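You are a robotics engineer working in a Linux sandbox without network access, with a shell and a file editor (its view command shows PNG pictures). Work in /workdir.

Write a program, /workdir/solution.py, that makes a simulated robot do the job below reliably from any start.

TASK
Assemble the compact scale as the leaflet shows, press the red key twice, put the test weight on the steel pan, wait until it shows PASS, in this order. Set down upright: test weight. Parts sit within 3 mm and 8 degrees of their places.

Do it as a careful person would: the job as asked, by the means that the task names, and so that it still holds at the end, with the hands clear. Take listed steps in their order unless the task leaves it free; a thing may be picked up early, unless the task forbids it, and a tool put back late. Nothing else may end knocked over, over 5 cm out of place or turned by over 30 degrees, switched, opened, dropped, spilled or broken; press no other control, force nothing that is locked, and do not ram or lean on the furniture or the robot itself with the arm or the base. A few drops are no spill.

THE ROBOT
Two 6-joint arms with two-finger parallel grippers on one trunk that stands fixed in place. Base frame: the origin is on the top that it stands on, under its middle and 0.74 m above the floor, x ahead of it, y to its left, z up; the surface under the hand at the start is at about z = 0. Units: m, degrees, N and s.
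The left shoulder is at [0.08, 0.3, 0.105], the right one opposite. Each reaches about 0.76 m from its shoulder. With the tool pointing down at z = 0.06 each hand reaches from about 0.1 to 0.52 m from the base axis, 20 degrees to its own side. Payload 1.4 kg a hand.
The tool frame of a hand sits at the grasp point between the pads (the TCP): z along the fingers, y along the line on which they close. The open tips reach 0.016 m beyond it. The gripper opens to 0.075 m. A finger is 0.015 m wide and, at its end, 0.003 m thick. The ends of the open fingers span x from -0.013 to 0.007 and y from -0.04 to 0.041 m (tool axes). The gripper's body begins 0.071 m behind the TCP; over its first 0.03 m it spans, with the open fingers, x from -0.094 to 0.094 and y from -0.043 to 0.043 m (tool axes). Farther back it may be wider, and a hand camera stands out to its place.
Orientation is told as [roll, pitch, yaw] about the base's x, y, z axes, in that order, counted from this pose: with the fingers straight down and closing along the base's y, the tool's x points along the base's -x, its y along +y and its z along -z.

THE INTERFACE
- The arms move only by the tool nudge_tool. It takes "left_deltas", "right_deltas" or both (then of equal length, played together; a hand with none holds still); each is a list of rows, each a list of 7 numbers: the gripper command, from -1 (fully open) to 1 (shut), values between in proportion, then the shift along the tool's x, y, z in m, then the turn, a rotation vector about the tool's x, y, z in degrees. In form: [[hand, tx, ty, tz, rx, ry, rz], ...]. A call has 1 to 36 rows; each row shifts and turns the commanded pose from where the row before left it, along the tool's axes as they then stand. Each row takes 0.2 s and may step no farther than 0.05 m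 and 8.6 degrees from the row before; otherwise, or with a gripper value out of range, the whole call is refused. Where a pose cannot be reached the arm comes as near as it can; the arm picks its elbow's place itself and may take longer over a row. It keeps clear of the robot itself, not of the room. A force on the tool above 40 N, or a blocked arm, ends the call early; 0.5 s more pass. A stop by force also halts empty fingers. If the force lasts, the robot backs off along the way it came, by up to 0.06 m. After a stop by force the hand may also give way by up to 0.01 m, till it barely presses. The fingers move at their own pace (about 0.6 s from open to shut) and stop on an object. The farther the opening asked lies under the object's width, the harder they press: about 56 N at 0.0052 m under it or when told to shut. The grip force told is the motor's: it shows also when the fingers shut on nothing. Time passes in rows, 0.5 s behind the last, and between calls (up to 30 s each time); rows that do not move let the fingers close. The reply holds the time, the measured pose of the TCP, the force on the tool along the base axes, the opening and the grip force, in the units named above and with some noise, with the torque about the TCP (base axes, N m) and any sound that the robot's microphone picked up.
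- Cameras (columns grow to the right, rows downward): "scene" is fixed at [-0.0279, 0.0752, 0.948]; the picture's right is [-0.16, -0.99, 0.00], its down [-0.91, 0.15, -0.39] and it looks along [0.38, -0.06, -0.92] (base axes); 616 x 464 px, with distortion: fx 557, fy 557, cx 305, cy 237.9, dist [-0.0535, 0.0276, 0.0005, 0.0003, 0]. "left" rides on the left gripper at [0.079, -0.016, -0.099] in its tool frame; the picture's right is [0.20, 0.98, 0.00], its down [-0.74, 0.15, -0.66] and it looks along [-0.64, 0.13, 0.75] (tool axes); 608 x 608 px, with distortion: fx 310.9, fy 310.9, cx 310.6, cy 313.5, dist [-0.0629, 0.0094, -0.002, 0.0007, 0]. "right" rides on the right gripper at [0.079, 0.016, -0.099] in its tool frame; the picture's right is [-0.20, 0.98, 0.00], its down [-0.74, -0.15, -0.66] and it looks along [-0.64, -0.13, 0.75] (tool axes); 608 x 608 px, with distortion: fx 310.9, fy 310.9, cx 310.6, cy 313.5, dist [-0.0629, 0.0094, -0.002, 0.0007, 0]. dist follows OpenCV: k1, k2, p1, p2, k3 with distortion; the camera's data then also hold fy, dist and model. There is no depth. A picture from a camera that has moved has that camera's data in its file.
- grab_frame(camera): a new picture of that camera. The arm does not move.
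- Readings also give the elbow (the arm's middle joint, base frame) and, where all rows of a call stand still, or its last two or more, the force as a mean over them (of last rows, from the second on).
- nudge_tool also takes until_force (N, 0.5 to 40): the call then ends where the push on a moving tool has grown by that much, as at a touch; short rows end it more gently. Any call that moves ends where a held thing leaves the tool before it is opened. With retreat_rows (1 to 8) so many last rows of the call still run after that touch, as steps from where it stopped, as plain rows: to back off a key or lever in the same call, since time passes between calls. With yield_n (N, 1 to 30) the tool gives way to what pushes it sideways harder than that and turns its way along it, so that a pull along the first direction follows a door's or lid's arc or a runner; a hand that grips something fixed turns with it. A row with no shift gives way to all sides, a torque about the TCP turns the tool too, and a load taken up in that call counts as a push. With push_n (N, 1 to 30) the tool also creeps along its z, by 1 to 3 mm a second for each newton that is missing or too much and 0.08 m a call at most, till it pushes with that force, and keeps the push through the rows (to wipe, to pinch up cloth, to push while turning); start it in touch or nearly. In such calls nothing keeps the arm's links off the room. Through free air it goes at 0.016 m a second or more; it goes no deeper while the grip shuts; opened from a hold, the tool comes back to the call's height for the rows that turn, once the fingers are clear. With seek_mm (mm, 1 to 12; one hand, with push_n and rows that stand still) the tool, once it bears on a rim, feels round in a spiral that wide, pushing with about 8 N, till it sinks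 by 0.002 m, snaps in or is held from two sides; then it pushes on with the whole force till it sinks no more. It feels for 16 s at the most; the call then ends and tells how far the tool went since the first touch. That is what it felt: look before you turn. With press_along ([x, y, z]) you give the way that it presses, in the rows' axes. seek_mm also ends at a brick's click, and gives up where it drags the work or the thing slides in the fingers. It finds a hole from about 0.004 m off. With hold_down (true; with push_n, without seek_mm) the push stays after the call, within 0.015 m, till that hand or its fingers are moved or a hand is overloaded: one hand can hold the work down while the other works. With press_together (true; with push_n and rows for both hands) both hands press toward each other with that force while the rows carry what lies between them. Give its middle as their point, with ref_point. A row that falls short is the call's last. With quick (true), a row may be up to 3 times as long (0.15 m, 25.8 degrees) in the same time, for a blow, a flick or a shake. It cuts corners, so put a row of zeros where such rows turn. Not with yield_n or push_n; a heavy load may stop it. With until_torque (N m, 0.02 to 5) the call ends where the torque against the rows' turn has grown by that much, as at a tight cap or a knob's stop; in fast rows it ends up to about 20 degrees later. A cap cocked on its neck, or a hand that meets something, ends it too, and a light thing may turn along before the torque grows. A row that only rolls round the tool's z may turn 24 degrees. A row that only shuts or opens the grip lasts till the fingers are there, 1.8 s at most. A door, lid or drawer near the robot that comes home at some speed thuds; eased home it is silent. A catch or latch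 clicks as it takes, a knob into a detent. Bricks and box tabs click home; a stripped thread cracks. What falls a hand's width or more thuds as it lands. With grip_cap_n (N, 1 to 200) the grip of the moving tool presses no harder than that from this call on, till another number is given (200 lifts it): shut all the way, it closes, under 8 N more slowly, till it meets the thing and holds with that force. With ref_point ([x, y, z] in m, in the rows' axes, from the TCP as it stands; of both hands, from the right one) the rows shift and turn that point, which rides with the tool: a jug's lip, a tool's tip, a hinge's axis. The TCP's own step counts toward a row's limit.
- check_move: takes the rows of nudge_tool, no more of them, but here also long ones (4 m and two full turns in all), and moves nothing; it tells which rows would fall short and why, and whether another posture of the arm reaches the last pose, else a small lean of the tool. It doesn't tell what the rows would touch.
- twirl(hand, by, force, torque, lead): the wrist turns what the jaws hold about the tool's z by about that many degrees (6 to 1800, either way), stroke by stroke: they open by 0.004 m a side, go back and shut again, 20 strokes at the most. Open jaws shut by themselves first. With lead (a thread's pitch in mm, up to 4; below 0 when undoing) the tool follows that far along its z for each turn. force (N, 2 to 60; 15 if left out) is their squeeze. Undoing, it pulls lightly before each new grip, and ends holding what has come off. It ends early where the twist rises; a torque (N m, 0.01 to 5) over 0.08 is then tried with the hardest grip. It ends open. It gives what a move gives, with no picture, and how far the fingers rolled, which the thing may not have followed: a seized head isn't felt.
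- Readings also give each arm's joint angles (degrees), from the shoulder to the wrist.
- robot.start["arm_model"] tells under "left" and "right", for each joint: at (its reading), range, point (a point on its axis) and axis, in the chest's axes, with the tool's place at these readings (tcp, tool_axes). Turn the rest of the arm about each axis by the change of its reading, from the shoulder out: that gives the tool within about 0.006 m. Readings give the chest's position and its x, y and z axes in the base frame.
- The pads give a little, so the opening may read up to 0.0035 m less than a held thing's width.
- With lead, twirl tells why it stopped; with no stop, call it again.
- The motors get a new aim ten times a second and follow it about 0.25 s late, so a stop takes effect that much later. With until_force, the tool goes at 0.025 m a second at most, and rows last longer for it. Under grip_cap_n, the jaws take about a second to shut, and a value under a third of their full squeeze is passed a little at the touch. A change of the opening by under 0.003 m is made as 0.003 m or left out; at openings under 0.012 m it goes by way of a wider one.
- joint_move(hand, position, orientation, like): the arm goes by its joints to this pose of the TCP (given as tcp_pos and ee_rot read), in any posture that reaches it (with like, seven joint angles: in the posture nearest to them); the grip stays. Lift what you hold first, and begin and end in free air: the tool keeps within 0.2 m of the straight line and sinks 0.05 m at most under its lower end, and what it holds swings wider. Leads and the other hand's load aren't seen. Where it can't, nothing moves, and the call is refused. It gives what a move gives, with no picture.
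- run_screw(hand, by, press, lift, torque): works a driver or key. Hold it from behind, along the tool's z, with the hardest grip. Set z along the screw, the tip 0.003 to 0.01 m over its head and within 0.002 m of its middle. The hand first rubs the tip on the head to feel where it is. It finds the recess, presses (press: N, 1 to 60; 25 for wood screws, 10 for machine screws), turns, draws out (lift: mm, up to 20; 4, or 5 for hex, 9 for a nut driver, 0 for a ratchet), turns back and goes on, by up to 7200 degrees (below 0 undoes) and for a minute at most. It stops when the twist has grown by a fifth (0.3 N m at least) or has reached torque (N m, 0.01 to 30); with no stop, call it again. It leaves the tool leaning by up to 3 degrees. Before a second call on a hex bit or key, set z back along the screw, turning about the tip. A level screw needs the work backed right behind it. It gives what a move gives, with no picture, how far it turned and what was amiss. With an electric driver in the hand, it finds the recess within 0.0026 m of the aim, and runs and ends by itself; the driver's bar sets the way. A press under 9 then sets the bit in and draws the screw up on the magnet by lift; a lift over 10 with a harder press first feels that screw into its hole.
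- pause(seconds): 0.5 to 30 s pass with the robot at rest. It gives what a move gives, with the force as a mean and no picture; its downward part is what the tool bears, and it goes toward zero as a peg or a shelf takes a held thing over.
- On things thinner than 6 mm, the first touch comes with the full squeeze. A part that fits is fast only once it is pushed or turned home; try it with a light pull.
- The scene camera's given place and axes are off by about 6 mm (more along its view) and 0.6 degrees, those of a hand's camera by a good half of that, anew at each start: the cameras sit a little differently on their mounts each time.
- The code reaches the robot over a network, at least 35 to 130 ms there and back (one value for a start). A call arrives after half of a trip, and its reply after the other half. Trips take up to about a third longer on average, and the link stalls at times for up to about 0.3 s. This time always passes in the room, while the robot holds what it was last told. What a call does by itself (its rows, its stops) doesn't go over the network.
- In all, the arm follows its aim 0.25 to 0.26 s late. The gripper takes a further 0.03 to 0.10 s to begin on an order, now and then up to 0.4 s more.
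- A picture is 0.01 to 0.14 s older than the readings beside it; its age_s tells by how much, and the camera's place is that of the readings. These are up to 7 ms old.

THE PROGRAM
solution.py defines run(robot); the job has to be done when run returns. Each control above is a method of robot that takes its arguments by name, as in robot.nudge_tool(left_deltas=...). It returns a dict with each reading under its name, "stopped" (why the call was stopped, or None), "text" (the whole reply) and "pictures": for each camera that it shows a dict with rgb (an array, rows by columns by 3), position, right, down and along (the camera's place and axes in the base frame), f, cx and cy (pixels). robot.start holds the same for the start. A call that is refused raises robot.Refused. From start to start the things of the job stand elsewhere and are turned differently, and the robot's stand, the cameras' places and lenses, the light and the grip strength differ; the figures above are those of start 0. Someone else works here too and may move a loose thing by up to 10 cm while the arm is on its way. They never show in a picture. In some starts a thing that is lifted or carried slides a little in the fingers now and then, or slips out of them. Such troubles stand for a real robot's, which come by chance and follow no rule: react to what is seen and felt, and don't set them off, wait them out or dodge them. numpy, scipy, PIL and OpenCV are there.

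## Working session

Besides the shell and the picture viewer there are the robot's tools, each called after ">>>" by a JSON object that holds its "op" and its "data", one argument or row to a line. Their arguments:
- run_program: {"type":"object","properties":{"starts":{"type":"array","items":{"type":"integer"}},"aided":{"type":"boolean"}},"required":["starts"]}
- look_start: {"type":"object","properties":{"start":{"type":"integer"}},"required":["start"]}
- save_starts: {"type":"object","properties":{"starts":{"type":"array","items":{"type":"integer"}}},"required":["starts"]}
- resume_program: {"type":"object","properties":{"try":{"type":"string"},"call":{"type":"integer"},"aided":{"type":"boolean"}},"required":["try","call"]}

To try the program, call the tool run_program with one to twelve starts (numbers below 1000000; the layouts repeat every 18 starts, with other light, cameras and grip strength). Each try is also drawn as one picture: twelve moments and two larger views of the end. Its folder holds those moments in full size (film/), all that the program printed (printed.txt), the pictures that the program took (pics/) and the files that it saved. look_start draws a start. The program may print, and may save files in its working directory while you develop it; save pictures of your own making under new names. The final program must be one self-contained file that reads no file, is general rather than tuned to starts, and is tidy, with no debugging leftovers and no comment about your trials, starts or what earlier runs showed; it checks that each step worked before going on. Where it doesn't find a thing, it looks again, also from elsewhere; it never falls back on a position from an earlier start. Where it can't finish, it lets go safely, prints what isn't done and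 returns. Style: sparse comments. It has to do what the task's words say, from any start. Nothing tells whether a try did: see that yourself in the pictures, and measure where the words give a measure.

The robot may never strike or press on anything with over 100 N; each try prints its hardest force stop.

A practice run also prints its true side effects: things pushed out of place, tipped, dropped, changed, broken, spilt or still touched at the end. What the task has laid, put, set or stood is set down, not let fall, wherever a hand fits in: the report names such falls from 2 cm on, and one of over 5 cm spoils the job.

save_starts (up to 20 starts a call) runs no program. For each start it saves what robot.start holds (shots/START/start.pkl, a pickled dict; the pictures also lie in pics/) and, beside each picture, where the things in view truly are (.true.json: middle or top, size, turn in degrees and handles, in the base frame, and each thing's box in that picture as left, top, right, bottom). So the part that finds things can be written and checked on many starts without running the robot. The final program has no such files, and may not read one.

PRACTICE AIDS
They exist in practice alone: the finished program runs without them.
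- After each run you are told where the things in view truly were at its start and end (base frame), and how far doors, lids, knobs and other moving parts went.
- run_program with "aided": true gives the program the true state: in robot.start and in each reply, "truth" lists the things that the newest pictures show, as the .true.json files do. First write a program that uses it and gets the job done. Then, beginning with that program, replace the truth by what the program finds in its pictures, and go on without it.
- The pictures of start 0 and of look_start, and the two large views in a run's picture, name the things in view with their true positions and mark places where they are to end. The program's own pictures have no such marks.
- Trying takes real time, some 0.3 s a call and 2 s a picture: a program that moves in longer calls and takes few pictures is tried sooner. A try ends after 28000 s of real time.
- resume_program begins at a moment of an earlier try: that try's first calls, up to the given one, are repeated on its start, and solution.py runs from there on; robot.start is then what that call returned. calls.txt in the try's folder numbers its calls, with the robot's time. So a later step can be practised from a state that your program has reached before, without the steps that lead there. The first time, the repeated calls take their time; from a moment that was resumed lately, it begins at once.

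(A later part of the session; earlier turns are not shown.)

```bash
cd /workdir; cat src/p5_arm.py src/p6_terrain.py src/p7_find.py
```

```text
# ---------------------------------------------------------------- one arm

class Arm:
    """Moves an arm in the world frame, and learns its errors from pictures of the scale."""

    STICTION = np.array([0.18, 0.35, 0.3, 0.3, 0.13, 0.25]) * DEG
    FINE = np.array([0.05, 0.05, 0.06, 0.1, 0.1, 0.25]) * DEG
    STIFFNESS = np.array([80.0, 80.0, 80.0, 10.0, 10.0, 10.0])
    SAG = np.array([0.0, 0.06, 0.08, 0.24, 0.8, 0.0]) * DEG
    BACKLASH = 0.125 * DEG
    OPEN = 75 * MM
    # Doubt about the joint offsets, the camera's mount and the arm's foot.
    DOUBT = np.r_[np.array([0.5, 1, 1, 3, 1.5, 3, 0.3, 0.3, 0.3]) * DEG, np.array([4, 4, 6]) * MM,
                  np.array([0.8, 0.8, 1.5]) * DEG, np.array([25, 20, 4]) * MM]

    def __init__(self, robot, side, base):
        self.robot, self.side = robot, side
        start = robot.start
        self.chain = Chain(start["arm_model"][side], np.array(start["chest position"]))
        self.foot = base @ shift(self.chain.points[0])
        self.errors = np.zeros(18)
        self.sightings = []
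        self.fix = np.eye(4)
        self.slack, self.load, self.opening, self.parked = 0.0, 0.0, self.OPEN, True
        self.q = None
        self.read(start)
        self.aim, self.rest = self.q.copy(), self.q.copy()
        self.mount = inv(self.chain.forward(self.q)) @ View(start["pictures"][side]).pose

    @property
    def base(self):
        return self.foot @ exp(self.errors[12:]) @ shift(-self.chain.points[0])

    @property
    def camera(self):
        return self.mount @ exp(self.errors[6:12])

    @property
    def tool(self):
        return self.fix @ self.place(self.q + self.play(self.q))

    def play(self, q):
        """What backlash and weight add to the readings q."""
        M, points, axes = self.chain.frames(q)
        lever = move(M, [-0.02, 0, -0.11]) - points + self.load * (M[:3, 3] - points)
        return self.SAG * (np.cross(lever, -9.81 * Z) * axes).sum(1) + np.eye(6)[0] * self.slack

    def place(self, q):
        return self.base @ self.chain.forward(q + self.errors[:6])

    def joints(self, M):
        """Joint readings that put the tool at the pose or poses M."""
        return self.chain.solve(inv(self.fix @ self.base) @ M) - self.errors[:6]

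    def track(self, q):
        if self.q is not None:
            self.slack = np.clip(self.slack - (q - self.q)[0], -self.BACKLASH, self.BACKLASH)
        self.q = q

    def read(self, reply):
        self.reply = reply
        R = Rotation.from_euler("xyz", reply[self.side + "_ee_rot"], degrees=True).as_matrix() @ DOWN
        q = self.chain.solve(pose(R, reply[self.side + "_tcp_pos"]))
        self.track(q if np.isfinite(q).all() else np.delete(reply[self.side + "_joint angles"], 2) * DEG)
        self.width = reply[self.side + "_width"]

    def rows(self, way, pace):
        """Rows that lead from the present aim through the joint angles in way, in the steps that the robot resolves."""
        rows, q = [], self.aim
        M = self.chain.forward(q)
        for goal in way:
            d = log(inv(M) @ self.chain.forward(goal))
            count = int(max(norm(d[3:]) / 0.03, norm(d[:3]) / (6 * DEG), np.abs(goal - q).max() / (6 * DEG)) / pace) + 1
            for between in np.linspace(q, goal, count + 1)[1:]:
                d = log(inv(M) @ self.chain.forward(between))
                turning, shifting = np.round(d[:3] / DEG, 1), np.round(d[3:], 4)
                M = M @ exp(np.r_[turning * DEG, shifting])
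                rows.append([float(a) for a in (1 - 2 * self.opening / self.OPEN, *shifting, *turning)])
            q = goal
        return rows

    def allows(self, way):
        """Whether the robot itself is out of the way."""
        rows = self.rows(way, 1.0)
        if len(rows) > 36:
            rows = self.rows(way, len(rows) / max(35 - len(way), 1))
        return "fall short" not in self.robot.check_move(**{self.side + "_deltas": rows[:36]})["text"]

    def run(self, way, pace=1.0, free=True, **options):
        """Goes through the joint angles in way; tells whether nothing ended the move early."""
        rows, expected = self.rows(way, pace), self.q
        for goal in way:
            self.track(expected)
            expected = np.clip(expected, goal - self.STICTION, goal + self.STICTION)
        self.sounds = ""
        for first in range(0, len(rows), 36):
            reply = self.robot.nudge_tool(**{self.side + "_deltas": rows[first:first + 36]}, **options)
            self.sounds += reply["text"]
            if reply["stopped"] or any("out of reach" in key for key in reply):
                self.read(reply)
                self.aim = self.q.copy()
                return False
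        self.read(reply)
        # In free air the readings show where the command has really got to.
        self.aim = way[-1] + (self.q - expected if free else 0)
        return True

    def grip(self, opening, **options):
        self.opening = min(opening, self.OPEN)
        self.run([self.aim], free=False, **options)

    def target(self, M):
        q = self.joints(M)
        if not np.isfinite(q).all():
            raise Failed("the %s arm cannot reach" % self.side)
        return q - self.play(q)

    def glide(self, M, pace=0.2, **options):
        """Goes straight to M. Joints that have to move are led by their friction, the others left slack."""
        start = self.tool
        d = log(inv(start) @ M)
        way = [self.target(start @ exp(share * d)) for share in np.linspace(0, 1, int(norm(d[3:]) / 0.008) + 2)[1:]]
        change = way[-1] - self.q
        lead = np.where(np.abs(change) > self.FINE, np.sign(change) * self.STICTION, 0.3 * (self.aim - self.q))
        return self.run([q + lead for q in [self.q] + way + way[-1:]], pace, **options)

    def align(self, M, tolerance):
        for _ in range(4):
            off = log(self.tool @ inv(M))[:3], (self.tool - M)[:3, 3]
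            note("   align", off[1] / MM, off[0] / DEG)  #dbg
            if norm(off[1] * [1, 1, 0.4]) < tolerance and norm(off[0]) < DEG:
                break
            self.glide(M)

    def yielding(self, force, point):
        """How far the aim has to lead the joints for a pure force at a point of the hand."""
        _, points, axes = self.chain.frames(self.q + self.errors[:6])
        torques = (np.cross(move(inv(self.base), point) - points, force) * axes).sum(1)
        return torques / self.STIFFNESS

    def look(self):
        view = View(self.robot.grab_frame(camera=self.side)["pictures"][self.side])
        q = self.chain.solve(view.pose @ inv(self.mount))
        if np.isfinite(q).all():
            self.track(q)
        view.arm, view.joints, view.pose = self, self.q + self.play(self.q), self.tool @ self.camera
        return view.without([move(self.tool, corners) for corners in gripper(self.width)], 3)

    def predict(self, joints):
        """The camera's pose, its twist for each of the arm's errors, and the noise that remains."""
        tool, points, axes = self.chain.frames(joints + self.errors[:6])
        base = self.base
        camera = base @ tool @ self.camera
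        J = np.c_[adjoint(base) @ np.vstack([axes.T, np.cross(points, axes).T]), adjoint(camera),
                  adjoint(base @ shift(self.chain.points[0]))]
        A = adjoint(base @ tool)
        return camera, J, A @ spread(0.07, 0.3) @ A.T

    def calibrate(self):
        """Fits the arm's errors to all sightings of the scale."""
        for _ in range(3):
            normal = np.diag(self.DOUBT ** -2.0)
            pull = -normal @ self.errors
            for joints, camera, doubt in self.sightings:
                predicted, J, noise = self.predict(joints)
                miss, weight = log(camera @ inv(predicted)), np.linalg.inv(doubt + noise)
                if len(self.sightings) > 4:
                    weight /= 1 + miss @ weight @ miss / 40
                normal, pull = normal + J.T @ weight @ J, pull + J.T @ weight @ miss
            self.errors = self.errors + np.linalg.solve(normal, pull)
        self.doubt = np.linalg.inv(normal)

    def register(self, view, covering=()):
        """Finds the scale in a fresh view, and corrects the view and the arm by it."""
        if not self.sightings:
            self.calibrate()
        clear = view.without(covering)
        _, J, noise = self.predict(view.joints)
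        doubt = 4 * (J @ self.doubt @ J.T + noise)
        found = fit(SITE, [clear], np.eye(4), doubt, (5, 4, 3, 2, 2))
        if found.score < 0.75 and len(self.sightings) < 5:
            guesses = np.random.default_rng(0).multivariate_normal(np.zeros(6), doubt / 3, 100)
            tries = [fit(SCALE, [clear], M, doubt + spread(1, 5), (12, 10, 8, 6, 6, 4, 4, 3, 2, 2))
                     for _, M in clear.scan(SCALE, map(exp, guesses), 45, 3.0)[:4]]
            found = max(tries + [found], key=lambda result: result.score)
        view.score = found.score
        if found.score < (0.75 if len(self.sightings) < 5 else 0.6) or found.count < 60:
            return False
        view.pose = inv(found.pose) @ view.pose
        self.sightings.append((view.joints, view.pose, np.linalg.inv(found.information + np.linalg.inv(spread(3, 10)))))
        self.calibrate()
        self.fix = view.pose @ inv(self.predict(view.joints)[0])
        return True


# ---------------------------------------------------------------- free space

class Terrain:
    """Heights of all that stands on the table, in cells of one millimetre."""

    CORNER, CELLS = np.array([-0.5, -0.7]), (900, 1400)
    WIDENINGS = (1, 3, 9)

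    def __init__(self, solids):
        self.heights = np.zeros(self.CELLS, np.float32)
        for corners in sorted(solids, key=lambda c: c[:, 2].max()):
            hull = cv2.convexHull(((corners[:, :2] - self.CORNER)[:, ::-1] * 8 / MM).round().astype(np.int32))
            cv2.fillConvexPoly(self.heights, hull, float(corners[:, 2].max()), cv2.LINE_8, 3)
        self.widened = [cv2.dilate(self.heights, disc(r)) for r in self.WIDENINGS]

    def cells(self, points):
        index = np.clip((points[..., :2] - self.CORNER) / MM + 0.5, 0, np.array(self.CELLS) - 1).astype(int)
        return index[..., 0], index[..., 1]

    def gaps(self, poses, points):
        """For each pose and each widening, how high the lowest of the points stays."""
        gaps = [np.zeros((0, len(self.widened)))]
        for first in range(0, len(poses), 500):
            M = poses[first:first + 500]
            placed = points @ M[:, :3, :3].transpose(0, 2, 1) + M[:, None, :3, 3]
            cells = self.cells(placed)
            gaps.append(np.stack([(placed[..., 2] - heights[cells]).min(1) for heights in self.widened], 1))
        return np.vstack(gaps)

    def risk(self, poses, points):
        gaps = self.gaps(poses, points)
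        return np.where(gaps[:, 0] < 0.3 * MM, np.inf, (gaps[:, 1:] < 0.3 * MM) @ [2.0, 0.7])


def disc(radius):
    return cv2.getStructuringElement(cv2.MORPH_ELLIPSE, (2 * radius + 1, 2 * radius + 1))


def leanings(tilts, step):
    """Rotations by the given angles about level axes, all round."""
    axes = circle(1, 360 // step)
    return [np.eye(3)] + [rot([*axis * tilt * DEG, 0]) for tilt in tilts for axis in axes]


def strain(arm, tools):
    """How near its limits the arm is at each tool pose; infinite out of reach."""
    q = arm.joints(tools)
    margin = arm.chain.margin(q) / DEG
    stretch = np.nan_to_num(q[..., 2] / DEG)
    return np.where((margin > 2) & (stretch > 22), np.maximum(0, 1 - margin / 10) + np.maximum(0, 2 - stretch / 25), np.inf)


def raised(arm, M, height, inward):
    """Joint angles above the pose M, leaning outward and drawing in no more than needed."""
    out = unit((M[:3, 3] - arm.foot[:3, 3]) * [1, 1, 0])
    options = sorted(itertools.product(range(0, 45, 4), np.arange(inward, 0.15, 0.02)), key=lambda o: o[0] + 250 * o[1])
    tools = np.array([pose(rot(np.cross(out, Z) * lean * DEG) @ M[:3, :3], M[:3, 3] + height * Z - pull * out)
                      for lean, pull in options])
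    q = arm.joints(tools)
    good = np.flatnonzero(arm.chain.margin(q) > 1.5 * DEG)
    return q[good[0]] if len(good) else None


def route(arm, goal, terrain, points):
    """Joint angles that lead to the goal with the tool's points well above the terrain, or None."""
    start = arm.tool
    needed = min(15 * MM, *terrain.gaps(np.array([start, goal]), points)[:, 2] - 2 * MM)
    low = min(start[2, 3], goal[2, 3])
    for inward, rise in itertools.product((0, 0.06), (0, 0.025, 0.05, 0.08, 0.12)):
        way = [raised(arm, M, max(0, low + rise - M[2, 3]), inward) for M in (start, goal)] + [arm.joints(goal)]
        if any(q is None for q in way):
            continue
        path = [np.linspace(a, b, int(np.abs(b - a).max() / DEG / 1.2) + 2) for a, b in zip([arm.q] + way, way)]
        gaps = [terrain.gaps(np.array([arm.fix @ arm.place(q) for q in leg]), points)[:, 2].min() for leg in path]
        if min(gaps) >= needed and gaps[1] >= 10 * MM and arm.allows(way):
            return way
    return None


def vantages(arm, point, distance, terrain, earlier=(), slant=15):
    """Tool poses, best first, from which the camera sees the point from a new direction."""
    ray = arm.camera[:3, :3] @ unit(np.array([0, -0.42, 1]))
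    R = np.array([lean @ rot(Z * yaw * DEG) @ DOWN for lean in leanings((15, 30), 45) for yaw in range(0, 360, 20)])
    sights = R @ ray
    tools = np.tile(np.eye(4), (len(R), 1, 1))
    tools[:, :3, :3], tools[:, :3, 3] = R, point - distance * sights - R @ arm.camera[:3, 3]
    cost = strain(arm, tools) + ((np.arccos(-sights[:, 2]) / DEG - slant) / 12) ** 2 + 5 * (1 + R[:, 2, 2])
    cost += np.nan_to_num(np.abs(arm.joints(tools) - arm.q).max(1)) / 2
    for view in earlier:
        apart = np.arccos(np.clip(sights @ unit(point - view.pose[:3, 3]), -1, 1))
        turned = np.arccos(np.clip(R @ arm.camera[:3, 0] @ view.pose[:3, 0], -1, 1))
        cost += 6 * np.maximum(0, 1 - apart / (45 * DEG)) + 2 * np.maximum(0, 1 - turned / (60 * DEG))
    cost[terrain.gaps(tools, skin(arm.opening, arm.side))[:, 2] < 12 * MM] = np.inf
    return [tools[k] for k in np.argsort(cost)[:40:4] if np.isfinite(cost[k])]


# ---------------------------------------------------------------- finding parts

SURE = 0.8
CELL = 2 * MM
GRID = np.stack(np.meshgrid(np.arange(-0.32, 0.165, CELL), np.arange(-0.46, 0.46, CELL), indexing="ij"), -1)
OVERHEAD = View(dict(rgb=np.zeros((200, 200, 3)), f=2000.0, cx=100, cy=100, right=X, down=-Y, along=-Z, position=2 * Z))


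def find_scale(view):
    """The scale's pose in the base frame, from the scene camera."""
    poses = [pose(rot(Z * yaw * DEG), [x, y, 0]) for x in (0.28, 0.38) for y in (-0.15, 0, 0.15) for yaw in (-4, 0, 4)]
    tries = [fit(SCALE, [view], M, spread(1, 10), (4, 3, 3, 2, 2)) for _, M in view.scan(SCALE, poses, 45, 1.5)[:3]]
    return max(tries, key=merit)


def floor(points):
    """Height of the board or the table."""
    return BOARD * (np.abs(points[..., :2]) < [0.135, 0.26]).all(-1)


GROUND = cv2.GaussianBlur(floor(GRID), (0, 0), 5)


def attitudes(kind, rest, step):
    """The part at rest on the plane z = 0 with its middle over the origin, turned all ways."""
    tipped = rot(Y * np.pi / 2) if rest == "lying" else np.eye(3)
    M = pose(tipped, -tipped @ kind.middle)
    M = shift(-move(M, kind.corners)[:, 2].min() * Z) @ M
    return [turn(Z * yaw * DEG) @ M for yaw in range(0, 360 if rest == "lying" else 1 if kind.round else 180, step)]


def unsigned(normals):
    return normals ** 2 / (np.abs(normals) + 1e-9)


def edge_map(views, heights, colour):
    """Outward normals, as complex numbers, of the outlines that the views agree on.

    A view sees the foot of a wall that faces it, and the top of one that faces away.
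    """
    total, weights = np.zeros(GRID.shape[:2], complex), np.ones(GRID.shape[:2])
    for view, (height, facing) in itertools.product(views, zip(heights, (1, -1))):
        points = np.dstack([GRID, GROUND + height])
        pixels, sight = view.project(points), view.pose[:3, 3] - points
        seen = cv2.erode((view.shows(pixels) & (norm(view.flatten(points)[0]) < 1.5)).astype(np.uint8), disc(1))
        weight = seen * sight[..., 2] ** 3 / norm(sight) ** 5
        image = view.sample(pixels, cv2.GaussianBlur(view.image, (0, 0), 1.0))
        fall = -(cv2.Sobel(image, -1, 0, 1) + 1j * cv2.Sobel(image, -1, 1, 0)) / 4
        if colour.any():
            fall = fall @ colour
            fall *= facing * (fall * np.conj(sight @ [1, 1j, 0])).real > 0
        else:
            fall = unsigned(fall @ np.c_[LIGHT, GREEN]).sum(-1)
        total += weight * fall / (np.abs(fall) + 15)
        weights += weight / 2
    return total / weights


def template(kind, M):
    """What edge_map shows of a part at the pose M. A lying mirror shows streaks along its axis."""
    colour, kernel = kind.shape.solids[0][1], np.zeros((61, 61), complex)
    for slim in (1, 0.7, 0.4) if abs(M[2, 2]) < 0.5 and not colour.any() else (1,):
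        edges = OVERHEAD.edges(Shape([(c * [slim, slim, 1], tint) for c, tint in kind.shape.solids]), M, 1.0)
        normals = edges.normals @ [1, -1j]
        normals = normals * np.sign(edges.colours @ colour) if colour.any() else unsigned(normals)
        cells = (move(M, edges.points)[:, :2] / CELL).round().astype(int) + 30
        np.add.at(kernel, tuple(cells.T), normals / len(cells))
    return kernel


def suspects(kind, views, rest, count):
    """Poses at which the part's outline from above best matches the views."""
    poses = attitudes(kind, rest, 10)
    heights = move(poses[0], kind.shape.solids[0][0])[:, 2]
    heights = [heights.mean()] * 2 if rest == "lying" else [heights.min(), heights.max()]
    field = edge_map(views, heights, kind.shape.solids[0][1])
    responses = np.array([sum(cv2.filter2D(np.float32(part(field)), -1, np.float32(part(kernel)))
                              for part in (np.real, np.imag)) for kernel in (template(kind, M) for M in poses)])
    best = cv2.GaussianBlur(responses.max(0), (0, 0), 0.8)
    peaks = np.argwhere((best == cv2.dilate(best, disc(5))) & (best > 0.05))
    return [shift([*GRID[i, j], 0]) @ poses[responses[:, i, j].argmax()]
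            for i, j in sorted(peaks, key=lambda peak: -best[tuple(peak)])[:count]]


def restings(kind, M):
    """Ways in which a part that is seen from above like M may rest on the board, the table or both."""
    middle, corners = move(M, kind.middle), move(M, kind.corners)
    heights = floor(corners)
    poses = [shift(Z * height) @ M for height in np.unique(heights)[::-1]]
    if len(poses) > 1:
        beyond = np.abs(middle[:2]) - [0.135, 0.26]
        out = np.eye(3)[beyond.argmax()] * np.sign(middle[beyond.argmax()])
        overhang = ((corners - middle) @ out).max() + beyond.max()
        lean = rot(np.cross(Z, out) * np.arcsin(min(BOARD / max(overhang, MM), 0.6)))
        edge = (middle - out * beyond.max()) * [1, 1, 0]
        poses.append(pose(lean, edge + BOARD * Z) @ shift(-edge) @ M)
    return poses


def clearest(views, kind, M, count):
    """The views that show most of the part, and largest."""
    points = move(M, kind.corners[::len(kind.corners) // 24 + 1])
    shown = np.array([view.shows(view.project(points)).mean() * (norm(view.flatten(points)[0]).max() < 1.5)
                      for view in views])
    sights = np.array([view.pose[:3, 3] for view in views]) - points.mean(0)
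    merits = shown ** 2 * sights[:, 2] / norm(sights) ** 2 * (shown.max() > 0.55)
    return [views[k] for k in np.argsort(-merits)[:count] if merits[k] > 0.3 * merits.max()]


def measure(kind, views, M, radii=(8, 6, 5, 4, 3, 2, 2)):
    """Fits a resting part to the views."""
    about = adjoint(inv(M) @ shift(move(M, kind.middle)))
    return fit(kind.shape, views, M, about @ spread([4, 4, 8], [5, 5, 2.5]) @ about.T, radii)


def polish(kind, views, M):
    """Fits a resting part to the views, and where that is poor tries the neighbourhood too."""
    best, before = measure(kind, views, M), 0.0
    while before + 0.03 < best.score < SURE:
        before, middle = best.score, move(best.pose, kind.middle)
        steps = [shift([*step, 0]) for step in circle(9 * MM, 8)]
        if "lying" in kind.rests:
            steps.append(shift(middle) @ turn(Z * np.pi) @ shift(-middle))
        best = max([best] + [measure(kind, views, step @ best.pose) for step in steps], key=merit)
    return best


def merit(found):
    return found.score * min(1.0, found.count / 40)


def detect(kind, views, count=4):
    """The best fit of the kind anywhere in the views, or None."""
    results = []
    for rest in kind.rests:
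        for seen in suspects(kind, views, rest, count):
            middle = move(seen, kind.middle)
            for quarter in range(4 if rest == "lying" and kind is not BATTERY else 1):
                for M in restings(kind, shift(middle) @ turn(Z * quarter * np.pi / 2) @ shift(-middle) @ seen):
                    results.append(measure(kind, clearest(views, kind, M, 4), M))
            if max(map(merit, results)) > SURE:
                break
        results.sort(key=merit, reverse=True)
        if results and merit(results[0]) > SURE:
            return results[0]
    best = max((polish(kind, clearest(views, kind, r.pose, 4), r.pose) for r in results[:3]), key=merit, default=None)
    return best if best and merit(best) > kind.least else None
```

```bash
cd /workdir; cat src/p8_plan.py src/p9_job.py dev/dbg.py dev/pl.py dev/sv.py
```

```text
# ---------------------------------------------------------------- planning

Move = namedtuple("Move", "cost arm tool width goal target staged")
REACHING, LEAVING = 14 * MM, 6 * MM


def grasp_costs(arm, kind, M, terrain, grasps, widths, spare):
    """For each grasp, the cost of the best way to have it on a part at pose M, and that tool pose."""
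    tools = M @ kind.twins[:, None] @ grasps
    tilt = np.arccos(np.clip(-tools[..., 2, 2], -1, 1)) / DEG
    cost = np.where(tilt < 66, (tilt / 35) ** 2 + 8 * tools[..., 2, 1] ** 2, np.inf)
    cost += strain(arm, tools) + strain(arm, shift(35 * MM * Z) @ tools)
    for width in np.unique(widths):
        chosen = np.isfinite(cost) & (widths == width)
        cost[chosen] += terrain.risk(tools[chosen], skin(min(width + spare, arm.OPEN), arm.side))
    return cost.min(0), tools[cost.argmin(0), np.arange(len(grasps))]


def free_spots(kind, terrain, count=6):
    """Level places near the scale with room for the part and a hand."""
    grid = GRID[::3, ::3].reshape(-1, 2)
    grid = grid[(np.abs(grid[:, 1]) < 0.3) & (grid[:, 0] > -0.21)]
    room = np.maximum(*[cv2.distanceTransform(np.uint8(np.abs(terrain.heights - level) < MM), cv2.DIST_L2, 5)
                        for level in (0, BOARD)])[terrain.cells(grid)] * MM
    room -= norm(kind.corners - kind.middle).max()
    merits, spots = np.where(room > 6 * MM, np.minimum(room, 0.025) - 0.06 * norm(grid), -np.inf), []
    while len(spots) < count and np.isfinite(merits.max()):
        spots.append(grid[merits.argmax()])
        merits[norm(grid - spots[-1]) < 0.08] = -np.inf
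    return [np.r_[spot, floor(spot)] for spot in spots]


def stages(kind, M, terrain):
    """Pairs of a pose in which the part may be let go for a new grip, and the pose in which it comes to rest."""
    lean = 22 * DEG if kind is LEVEL and M[2, 2] < 0.7 else 0.0
    flat = attitudes(kind, kind.rests[0], 30)[0]
    for spot, yaw in itertools.product(free_spots(kind, terrain), range(0, 360, 30)):
        if yaw == 0 or lean or kind is BATTERY or not kind.round and yaw < 180:
            resting = pose(rot(Z * yaw * DEG), spot) @ flat
            leaning = resting @ turn(Y * lean)
            yield shift(Z * (spot[2] - move(leaning, kind.corners)[:, 2].min())) @ leaning, resting


def plan(arms, kind, M, seat, terrain):
    """Moves, best first, that take a part to its seat or to a place from where it can be."""
    def costs(at, spare):
        return [grasp_costs(arm, kind, at, terrain, kind.grasps, kind.widths, spare) for arm in arms]

    def pairs(picks, places):
        return np.array([pick[0] + place[0] + kind.costs for pick, place in zip(picks, places)])

    picks, seatings = costs(M, REACHING), costs(seat, LEAVING)
    goals = [(pairs(picks, seatings), seatings, seat)]
    if goals[0][0].min() > 5:
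        for leaning, resting in stages(kind, M, terrain):
            rest = pairs(costs(resting, REACHING), seatings).min()
            if np.isfinite(rest):
                places = costs(leaning, REACHING)
                goals.append((pairs(picks, places) + rest + 2, places, leaning))
    moves = [Move(total[a, g], arms[a], picks[a][1][g], kind.widths[g], goal, places[a][1][g] @ inv(kind.grasps[g]),
                  goal is not seat) for total, places, goal in goals for a, g in np.argwhere(np.isfinite(total))]
    return sorted(moves, key=lambda option: option.cost)


# ---------------------------------------------------------------- the job

class Astray(Failed):
    """A part is not where it was thought to be."""


class Part:
    def __init__(self, kind, M):
        self.kind, self.pose = kind, M

    @property
    def solids(self):
        return [move(self.pose, corners) for corners in self.kind.solids]

    @property
    def middle(self):
        return move(self.pose, self.kind.middle)


def miss(kind, M, goal):
    """How far a part at M is from the goal: the shift of its middle and its turn, in world axes."""
    twin = min(kind.twins, key=lambda twin: norm(rotvec((M @ twin)[:3, :3] @ goal[:3, :3].T)))
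    R = aligning(goal[:3, 2], M[:3, 2]) if kind.round else (M @ twin)[:3, :3] @ goal[:3, :3].T
    return move(M, kind.middle) - move(goal, kind.middle), rotvec(R)


def centred(kind, grasp, planned):
    """The grasp that results when the fingers close on a part and square it up."""
    d = log(inv(planned) @ grasp)
    return planned @ exp(d * [0, 1, 0, 1, 0, 1])


class Job:
    SPOTS = np.array([(-0.15, 0.06), (-0.12, 0.25), (0.04, 0.28), (0.04, 0.14), (-0.05, 0.17)])
    UNSEEN = solid(rectangle(-30, 0, 230, 420), 0, 72)
    ORDER = (BATTERY, GUARD, SEAL, SUPPORT, COVER, PAN, LEVEL, WEIGHT)

    def __init__(self, robot):
        self.robot = robot
        scale = find_scale(View(robot.start["pictures"]["scene"]))
        if scale.score < 0.5:
            raise Failed("the scale is not to be seen")
        base = inv(pose(rot(Z * rotvec(scale.pose[:3, :3])[2]), scale.pose[:3, 3] * [1, 1, 0]))
        self.arms = [Arm(robot, side, base) for side in SIDES]
        self.clutter = [BODY, *FITTINGS, *PEGS, *[move(base, corners) for corners in STAND]]
        self.todo = [seat.kind for seat in ASSEMBLY + [WEIGHING]]
        self.loose, self.fitted, self.unseen = [], [], True

    def solids(self, but=None):
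        return [corners for part in self.loose + self.fitted if part is not but for corners in part.solids]

    def terrain(self, but=None):
        return Terrain([PLANK, *LEAFLET, *self.clutter, *self.solids(but), *[self.UNSEEN] * self.unseen])

    # ------------------------------------------------------------ getting about

    def travel(self, arm, goals, terrain, points=None):
        """Takes the hand to the first of the goals to which there is a free way."""
        for other in self.arms:
            if other is not arm:
                self.park(other)
        for goal in goals:
            way = route(arm, goal, terrain, skin(arm.opening, arm.side) if points is None else points)
            if way is not None:
                arm.parked = False
                return arm.run(way + way[-1:])
        return False

    def park(self, arm):
        if not arm.parked:
            arm.fix, arm.opening = np.eye(4), arm.OPEN
            way = route(arm, arm.place(arm.rest), self.terrain(), skin(arm.opening, arm.side))
            arm.run(way or [q for q in (raised(arm, arm.tool, 0.06, 0), arm.rest) if q is not None])
            arm.parked = True

    def look(self, arm):
        arm.fix = np.eye(4)
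        view = arm.look()
        view.known = arm.register(view, self.solids())
        keep(view, self)  #dbg
        return view

    def observe(self, arm, point, distance, earlier=(), slant=25):
        """A view of the point from a new direction, in a list that is empty if there is none."""
        arm.fix, arm.opening, terrain = np.eye(4), arm.OPEN, self.terrain()
        if self.travel(arm, vantages(arm, np.asarray(point), distance, terrain, earlier, slant), terrain):
            return [self.look(arm)]
        return []

    # ------------------------------------------------------------ finding

    def calibrate(self, arm):
        views = []
        for x, distance in [(0, 0.26), (-0.02, 0.21), (0.02, 0.2), (-0.03, 0.19), (0, 0.19)] * 2:
            views += self.observe(arm, [x, 0, DECK], distance, views, 20)
            note("cal", arm.side, views[-1].known, views[-1].score)  #dbg
            if len(arm.sightings) >= 5:
                return views
        raise Failed("the %s camera does not find the scale" % arm.side)

    def survey(self):
        """Finds all loose parts anew."""
        self.loose, self.unseen, views, missing = [], True, [], list(self.todo)
        for attempt in range(3):
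            for arm, sign in zip(self.arms, (1, -1)):
                if not arm.sightings:
                    views += self.calibrate(arm)
                for x, y in self.SPOTS + attempt * np.array([-0.03, 0.03]):
                    views += self.observe(arm, [x, sign * y, BOARD], 0.25, views * attempt, 10 + 10 * attempt)
            for view in views:
                if not view.known:
                    view.pose = view.arm.predict(view.joints)[0]
            for kind in sorted(missing, key=self.ORDER.index):
                found = detect(kind, [view.without(self.clutter + self.solids(), 1) for view in views])
                note("found", kind.name, found and found.score, found and versus(self, Part(kind, found.pose)))  #dbg
                if found:
                    self.loose.append(Part(kind, found.pose))
                    missing.remove(kind)
            if not missing:
                self.unseen = False
                return
        raise Failed("the %s cannot be found" % missing[0].name)

    def inspect(self, arm, part):
        """Measures a part from near by, and checks that its neighbours have not been moved."""
        views = []
        for _ in range(2):
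            views += self.observe(arm, part.middle, 0.165 + max(0, part.middle[2] - 0.02) * 1.5, views, 28)
        for other in self.loose:
            if norm(other.middle - part.middle) < 0.16 and views:
                clear = [view.without(self.clutter + self.solids(other), 1) for view in views]
                clear = clearest(clear, other.kind, other.pose, 2)
                if clear:
                    found = (polish if other is part else measure)(other.kind, clear, other.pose)
                    note("inspect", other.kind.name, found.score, found.count, miss(other.kind, found.pose, other.pose)[0] / MM, versus(self, Part(other.kind, found.pose)))  #dbg
                    if found.score < other.kind.least - 0.1:
                        raise Astray("the %s is not where it was" % other.kind.name)
                    if other is part:
                        part.pose = found.pose

    # ------------------------------------------------------------ handling

    def above(self, tool, points, terrain):
        """The pose over the given one at which the points are clear of everything near them."""
        return shift(Z * (max(0, -terrain.gaps(tool[None], points)[0, 2]) + 4 * MM)) @ tool

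    def pick(self, part, step):
        """Takes the part and lifts it; gives the tool's pose in the part's frame."""
        arm, kind, planned = step.arm, part.kind, inv(part.pose) @ step.tool
        arm.opening = min(step.width + REACHING, arm.OPEN)
        rise = self.above(step.tool, skin(arm.opening, arm.side), self.terrain()) @ inv(step.tool)
        if not self.travel(arm, [shift(12 * MM * Z) @ rise @ step.tool], self.terrain()):
            return None
        for _ in range(3):
            arm.align(rise @ part.pose @ planned, 1.5 * MM)
            view = self.look(arm).without(self.clutter + self.solids(part), 1)
            about = adjoint(inv(part.pose) @ shift(part.middle))
            found = fit(kind.shape, [view], part.pose, about @ spread([1, 1, 2], [2, 2, 0.5]) @ about.T)
            off = (arm.tool - rise @ found.pose @ planned)[:3, 3]
            note("hover", view.known, found.score, found.count, miss(kind, found.pose, part.pose)[0] / MM, off / MM)  #dbg
            if found.score < kind.least - 0.15:
                raise Astray("the %s is not under the hand" % kind.name)
            part.pose = found.pose
            if norm(off[:2]) < 2 * MM:
                break
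        arm.glide(shift(3 * MM * Z) @ part.pose @ planned, 0.3)
        arm.glide(part.pose @ planned)
        grasp = centred(kind, inv(part.pose) @ arm.tool, planned)
        note("down", log(inv(part.pose @ planned) @ arm.tool) / UNITS)  #dbg
        arm.grip(max(0, step.width - kind.squeeze), grip_cap_n=kind.force)
        note("shut", arm.width / MM, step.width / MM, arm.reply[arm.side + "_grasp_force"])  #dbg
        if not -6 * MM < arm.width - step.width < 3 * MM:
            self.release(arm, step.width + REACHING)
            raise Astray("the fingers missed the %s" % kind.name)
        arm.load = 1.0 if kind is WEIGHT else 0.0
        arm.glide(shift(Z * (0.025 + arm.load * 0.008)) @ arm.tool, 0.3)
        return self.regard(arm, part, grasp, step.width)

    def regard(self, arm, part, grasp, width):
        """Looks how the part sits in the hand, and where that is; gives the grasp."""
        kind = part.kind
        part.pose = arm.tool @ inv(grasp)
        if arm.width < width - 7 * MM:
            raise Astray("the %s has slipped from the hand" % kind.name)
        view = self.look(arm)
        about = adjoint(grasp @ shift(PAD))
        found = fit(kind.shape, [view], arm.tool @ inv(grasp), about @ spread([0.7, 2, 0.7], [0.7, 0.5, 0.5]) @ about.T)
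        note("held", view.known, view.score, found.score, found.count, log(inv(grasp) @ inv(found.pose) @ arm.tool) / UNITS, versus(self, Part(kind, found.pose)))  #dbg
        part.pose = found.pose
        mark(view, part)  #dbg
        return inv(found.pose) @ arm.tool

    def release(self, arm, opening):
        arm.grip(opening, grip_cap_n=200)
        arm.load = 0.0
        arm.run([raised(arm, arm.tool, height, 0) for height in (0.008, 0.02, 0.04)], 0.4)

    def put(self, part, step, grasp, clicks):
        """Carries the held part to the step's goal, lowers it there and lets go."""
        arm, kind, terrain = step.arm, part.kind, self.terrain(part)
        spare = REACHING if step.staged else LEAVING
        goal = step.target
        points = np.vstack([skin(step.width, arm.side), move(inv(grasp), kind.points)])
        rise = self.above(goal @ grasp, points, terrain) @ inv(goal @ grasp)
        note("put", rise[2, 3] / MM)  #dbg
        if not self.travel(arm, [shift(10 * MM * Z) @ rise @ goal @ grasp], terrain, points):
            note("no way")  #dbg
        for attempt in range(6):
            arm.align(rise @ goal @ grasp, 0.7 * MM)
            grasp = self.regard(arm, part, grasp, step.width)
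            off, turned = miss(kind, part.pose, rise @ goal)
            note("off", off / MM, turned / DEG)  #dbg
            if step.staged or norm(off[:2]) < (0.7 + 0.1 * attempt) * MM and norm(turned) < 1.2 * DEG:
                break
        arm.glide(goal @ grasp)
        note("lowered", *[a / u for a, u in zip(miss(kind, arm.tool @ inv(grasp), goal), (MM, DEG))], arm.reply[arm.side + "_ft_force"])  #dbg
        rest = arm.aim - arm.q
        for force in (4, 8, 14, 20, 27) if clicks else (3 + 5 * arm.load,):
            arm.run([arm.q + rest + arm.yielding(-force * Z, move(arm.tool, PAD))] * 2, 0.3, free=False)
            note("push", force, *[a / u for a, u in zip(miss(kind, arm.tool @ inv(grasp), goal), (MM, DEG))], arm.reply[arm.side + "_ft_force"], arm.reply["stopped"])  #dbg
            if "click" in arm.sounds:
                break
        arm.run([arm.q + rest + arm.yielding(-(1 + 5 * arm.load) * Z, move(arm.tool, PAD))] * 2, 0.5, free=False)
        self.regard(arm, part, grasp, step.width)  #dbg
        part.pose = goal
        self.release(arm, step.width + spare)

    def install(self, seat):
        kind = seat.kind
        for attempt in range(6):
            try:
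                options = [(step, part) for part in self.loose if part.kind is kind
                           for step in plan(self.arms, kind, part.pose, seat.pose, self.terrain(part))[:1]]
                if not options:
                    raise Failed("there is no way to take the %s" % kind.name)
                step, part = min(options, key=lambda option: option[0].cost)
                self.inspect(step.arm, part)
                for step in plan(self.arms, kind, part.pose, seat.pose, self.terrain(part))[:20]:
                    note("PLAN", kind.name, step.arm.side, step.cost, step.staged, step.width, step.goal[:3, 3] / MM, step.tool[:3, 2])  #dbg
                    grasp = self.pick(part, step)
                    if grasp is not None:
                        break
                self.put(part, step, grasp, seat.clicks and not step.staged)
                if step.staged:
                    continue
                views = []
                for _ in range(2):
                    views += self.observe(step.arm, part.middle, 0.165, views, 35)
                found = measure(kind, views, seat.pose)
                note("SEATED", kind.name, found.score, *[a / u for a, u in zip(miss(kind, found.pose, seat.pose), (MM, DEG))], versus(self, Part(kind, found.pose)))  #dbg
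                self.loose.remove(part)
                self.fitted.append(part)
                self.todo.remove(kind)
                return
            except Astray as trouble:
                note("ASTRAY", trouble)  #dbg
                self.survey()
        raise Failed("the %s does not go in" % kind.name)

    def press(self):
        terrain = self.terrain()
        options = [(cost + extra, arm, tool) for arm in self.arms for extra, cost, tool in zip(
            TOUCH.costs, *grasp_costs(arm, TOUCH, shift(KEY), terrain, TOUCH.grasps, TOUCH.widths, 0))]
        _, arm, tool = min(options, key=lambda option: option[0])
        arm.opening = 0.0
        self.travel(arm, [shift(20 * MM * Z) @ tool], terrain)
        for force in (5, 8):
            for _ in range(2):
                arm.align(tool, MM)
                self.look(arm)
            q = arm.q.copy()
            down = arm.target(shift(-6 * MM * Z) @ tool) + arm.yielding(-force * Z, KEY)
            arm.run([down, down, down, arm.target(shift(5 * MM * Z) @ tool)], 0.3)
            note("pressed", force)  #dbg
            self.look(arm)
            self.robot.grab_frame(camera="scene")  #dbg
        self.release(arm, arm.OPEN)


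def run(robot):
    job = Job(robot)
    try:  #dbg
        job.survey()
        for seat in ASSEMBLY:
            job.install(seat)
        job.press()
        job.install(WEIGHING)
        for _ in range(4):  #dbg
            job.observe(job.arms[1], [-.0735, .016, .03], .15, (), 25)  #dbg
            robot.pause(seconds=2)  #dbg
        for arm in job.arms:
            job.park(arm)
    finally:  #dbg
        dump(job)  #dbg
# ---- dev hooks (prepended in debug builds)
import pickle as _pk, time as _time
UNITS = np.array([DEG] * 3 + [MM] * 3)
_LOG = open('log.txt', 'w'); _V = []; _T0 = _time.time(); _TRUTH = {}; _STATE = dict(calls=0, t=0.0, S=None)
def _f(a):
    if isinstance(a, (np.ndarray, list, tuple)):
        try: return '[' + ' '.join('%.1f' % x if abs(x) > 1 or True else '%.2f' % x for x in np.ravel(a)) + ']'
        except Exception: return str(a)
    if isinstance(a, (float, np.floating)): return '%.2f' % a
    return str(a)
def note(*a):
    _LOG.write('c%d v%d %s\n' % (_STATE['calls'], len(_V) - 1, ' '.join(map(_f, a)))); _LOG.flush()
def _eat(r):
    if not isinstance(r, dict): return
    _STATE['t'] = r.get('t', _STATE['t'])
    tr = [t for t in r.get('truth') or [] if 'centre' in t]
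    if tr: _STATE['truth'] = tr
    for t in tr:
        _TRUTH.setdefault(t['name'], {}); 
        if t['name'] == 'compact scale' and _STATE['S'] is None: _STATE['S'] = np.array(t['centre']) * [1, 1, 0]
    for n in {t['name'] for t in tr}: _TRUTH[n] = [t for t in tr if t['name'] == n] + [t for t in _TRUTH[n] if n == 'penlight battery'][:4]
class Spy:
    def __init__(self, robot):
        self.r = robot; self.start = robot.start; self.Refused = robot.Refused; _eat(robot.start)
    def __getattr__(self, name):
        def call(**k):
            r = getattr(self.r, name)(**k); _STATE['calls'] += 1; _eat(r)
            if r.get('stopped') or any('out of reach' in q for q in r): note('!!', name, r.get('stopped'), [(q, r[q]) for q in r if 'out of reach' in q])
            if name in ('nudge_tool', 'pause'):
                odd = [l for l in r['text'].splitlines() if not l.startswith(('t:', 'left_', 'right_', 'chest ', 'left joints allow', 'right joints allow', 'truth'))]
                if odd: note('SAYS', [l[:150] for l in odd[:3]], [q for q in r if not q.startswith(('left', 'right', 'chest')) and q not in ('stopped', 'text', 't', 'pictures', 'truth')])
            return r
        return call
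def versus(job, part):
    ts = [t for n, l in _TRUTH.items() if n.endswith(part.kind.name) for t in l]
    if not ts or _STATE['S'] is None: return ''
    t = min(ts, key=lambda t: norm(t['centre'] - _STATE['S'] - part.middle))
    return 'err' + _f((part.middle - t['centre'] + _STATE['S']) / MM) + ' tilt %s' % t['tilt']
def keep(view, job):
    d = {a: b for a, b in view.__dict__.items() if a not in ('arm', 'image', 'covered')}
    d.update(side=view.arm.side, camera=view.arm.camera, png=cv2.imencode('.png', view.image.astype(np.uint8))[1], cov=cv2.imencode('.png', view.covered)[1],
             truth=_STATE.get('truth'), call=_STATE['calls'], parts=[(p.kind.name, p.pose) for p in job.loose + job.fitted], width=view.arm.width)
    _V.append(d)
def mark(view, part):
    _V[-1]['mark'] = (part.kind.name, part.pose)
def dump(job):
    _pk.dump(dict(V=_V, S=_STATE['S'], base=job.arms[0].foot @ shift(-job.arms[0].chain.points[0])), open('log.pkl', 'wb'))
    print('calls', _STATE['calls'], 'views', len(_V), 't', _STATE['t'], 'real', round(_time.time() - _T0))
_run = run
def run(robot):
    _run(Spy(robot))
from dv import *
import json,sys
KN={'pan guard':GUARD,'battery cover':COVER,'pan support':SUPPORT,'dust seal':SEAL,'penlight battery':BATTERY,'bubble level':LEVEL,'steel pan':PAN,'test weight':WEIGHT}
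class R: pass
def layout(s):
    th={}
    for f in glob.glob(f'../shots/{s}/pics/*.true.json'):
        for t in json.load(open(f))['things']:
            if 'centre' in t: th[(t['name'],tuple(np.round(t['centre'],2)))]=t
    S=np.array([t for t in th.values() if t['name']=='compact scale'][0]['centre'])*[1,1,0]
    parts=[]
    for t in th.values():
        if t['name'] not in KN: continue
        k=KN[t['name']]; c=t['centre']-S; lying=k is BATTERY or t['tilt']>60
        yaw=t['yaw']-(90 if lying and k is not BATTERY else 0)
        M=shift(c*[1,1,0])@turn(Z*yaw*DEG)@attitudes(k,'lying' if lying else 'standing',10)[0]
        M=min(restings(k,M),key=lambda P:abs(move(P,k.middle)[2]-c[2]))
        parts.append([k,M])
    return S,parts
if __name__=='__main__':
  for s in map(int,sys.argv[1:]) if sys.argv[1:] else range(18):
    r=R(); r.start=pickle.load(open(f'../shots/{s}/start.pkl','rb')); S,parts=layout(s); base=shift(-S)
    arms=[Arm(r,sd,base) for sd in SIDES]; t0=time.time(); print(s,len(parts),end=': '); done=[]
    for seat in ASSEMBLY+[WEIGHING]:
        c=[p for p in parts if p[0] is seat.kind and not any(p is d for d in done)]
        if not c: print('missing',end=' | '); continue
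        p=c[0]; done.append(p)
        T=Terrain(fixed(base)+[move(q[1],x) for q in parts if q is not p for x in q[0].solids])
        mv=plan(arms,p[0],p[1],seat.pose,T)
        print(p[0].name.split()[-1][:3],f"{mv[0].arm.side[0]}{mv[0].cost:.1f}{'S' if mv[0].staged else ''}" if mv else 'NONE',end=' | ')
        p[1]=seat.pose
    print(round(time.time()-t0))
from dv import *
import sys
KK={k.name:k for k in (BATTERY,COVER,LEVEL,SEAL,GUARD,SUPPORT,PAN,WEIGHT)}
def show(run,idx,half=110,size=400,cols=4,gamma=.8):
    D=pickle.load(open(glob.glob(f'/workdir/runs/{run}*/log.pkl')[0],'rb')); ims=[]
    for i in idx:
        v=unpackv(D['V'][i]); tool=v.pose@inv(v.camera)
        if hasattr(v,'mark'): k=KK[v.mark[0]]; c=move(v.mark[1],k.middle); uv=v.edges(k.shape,v.mark[1]).pixels
        else: c=move(tool,[0,0,.03]); uv=np.vstack([np.zeros((0,2))]+[v.edges(KK[n].shape,M,5).pixels for n,M in v.parts])
        im=crop(v,c,half,size,gamma,uv); cv2.putText(im,str(i),(3,14),0,.5,(255,255,0)); ims.append(im)
    save(ims,cols)
if __name__=='__main__':
    o=dict(a.split('=') for a in sys.argv[2:] if '=' in a)
    show(sys.argv[1],[int(a) for a in sys.argv[2:] if '=' not in a],**{k:float(v) if k=='gamma' else int(v) for k,v in o.items()})
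```

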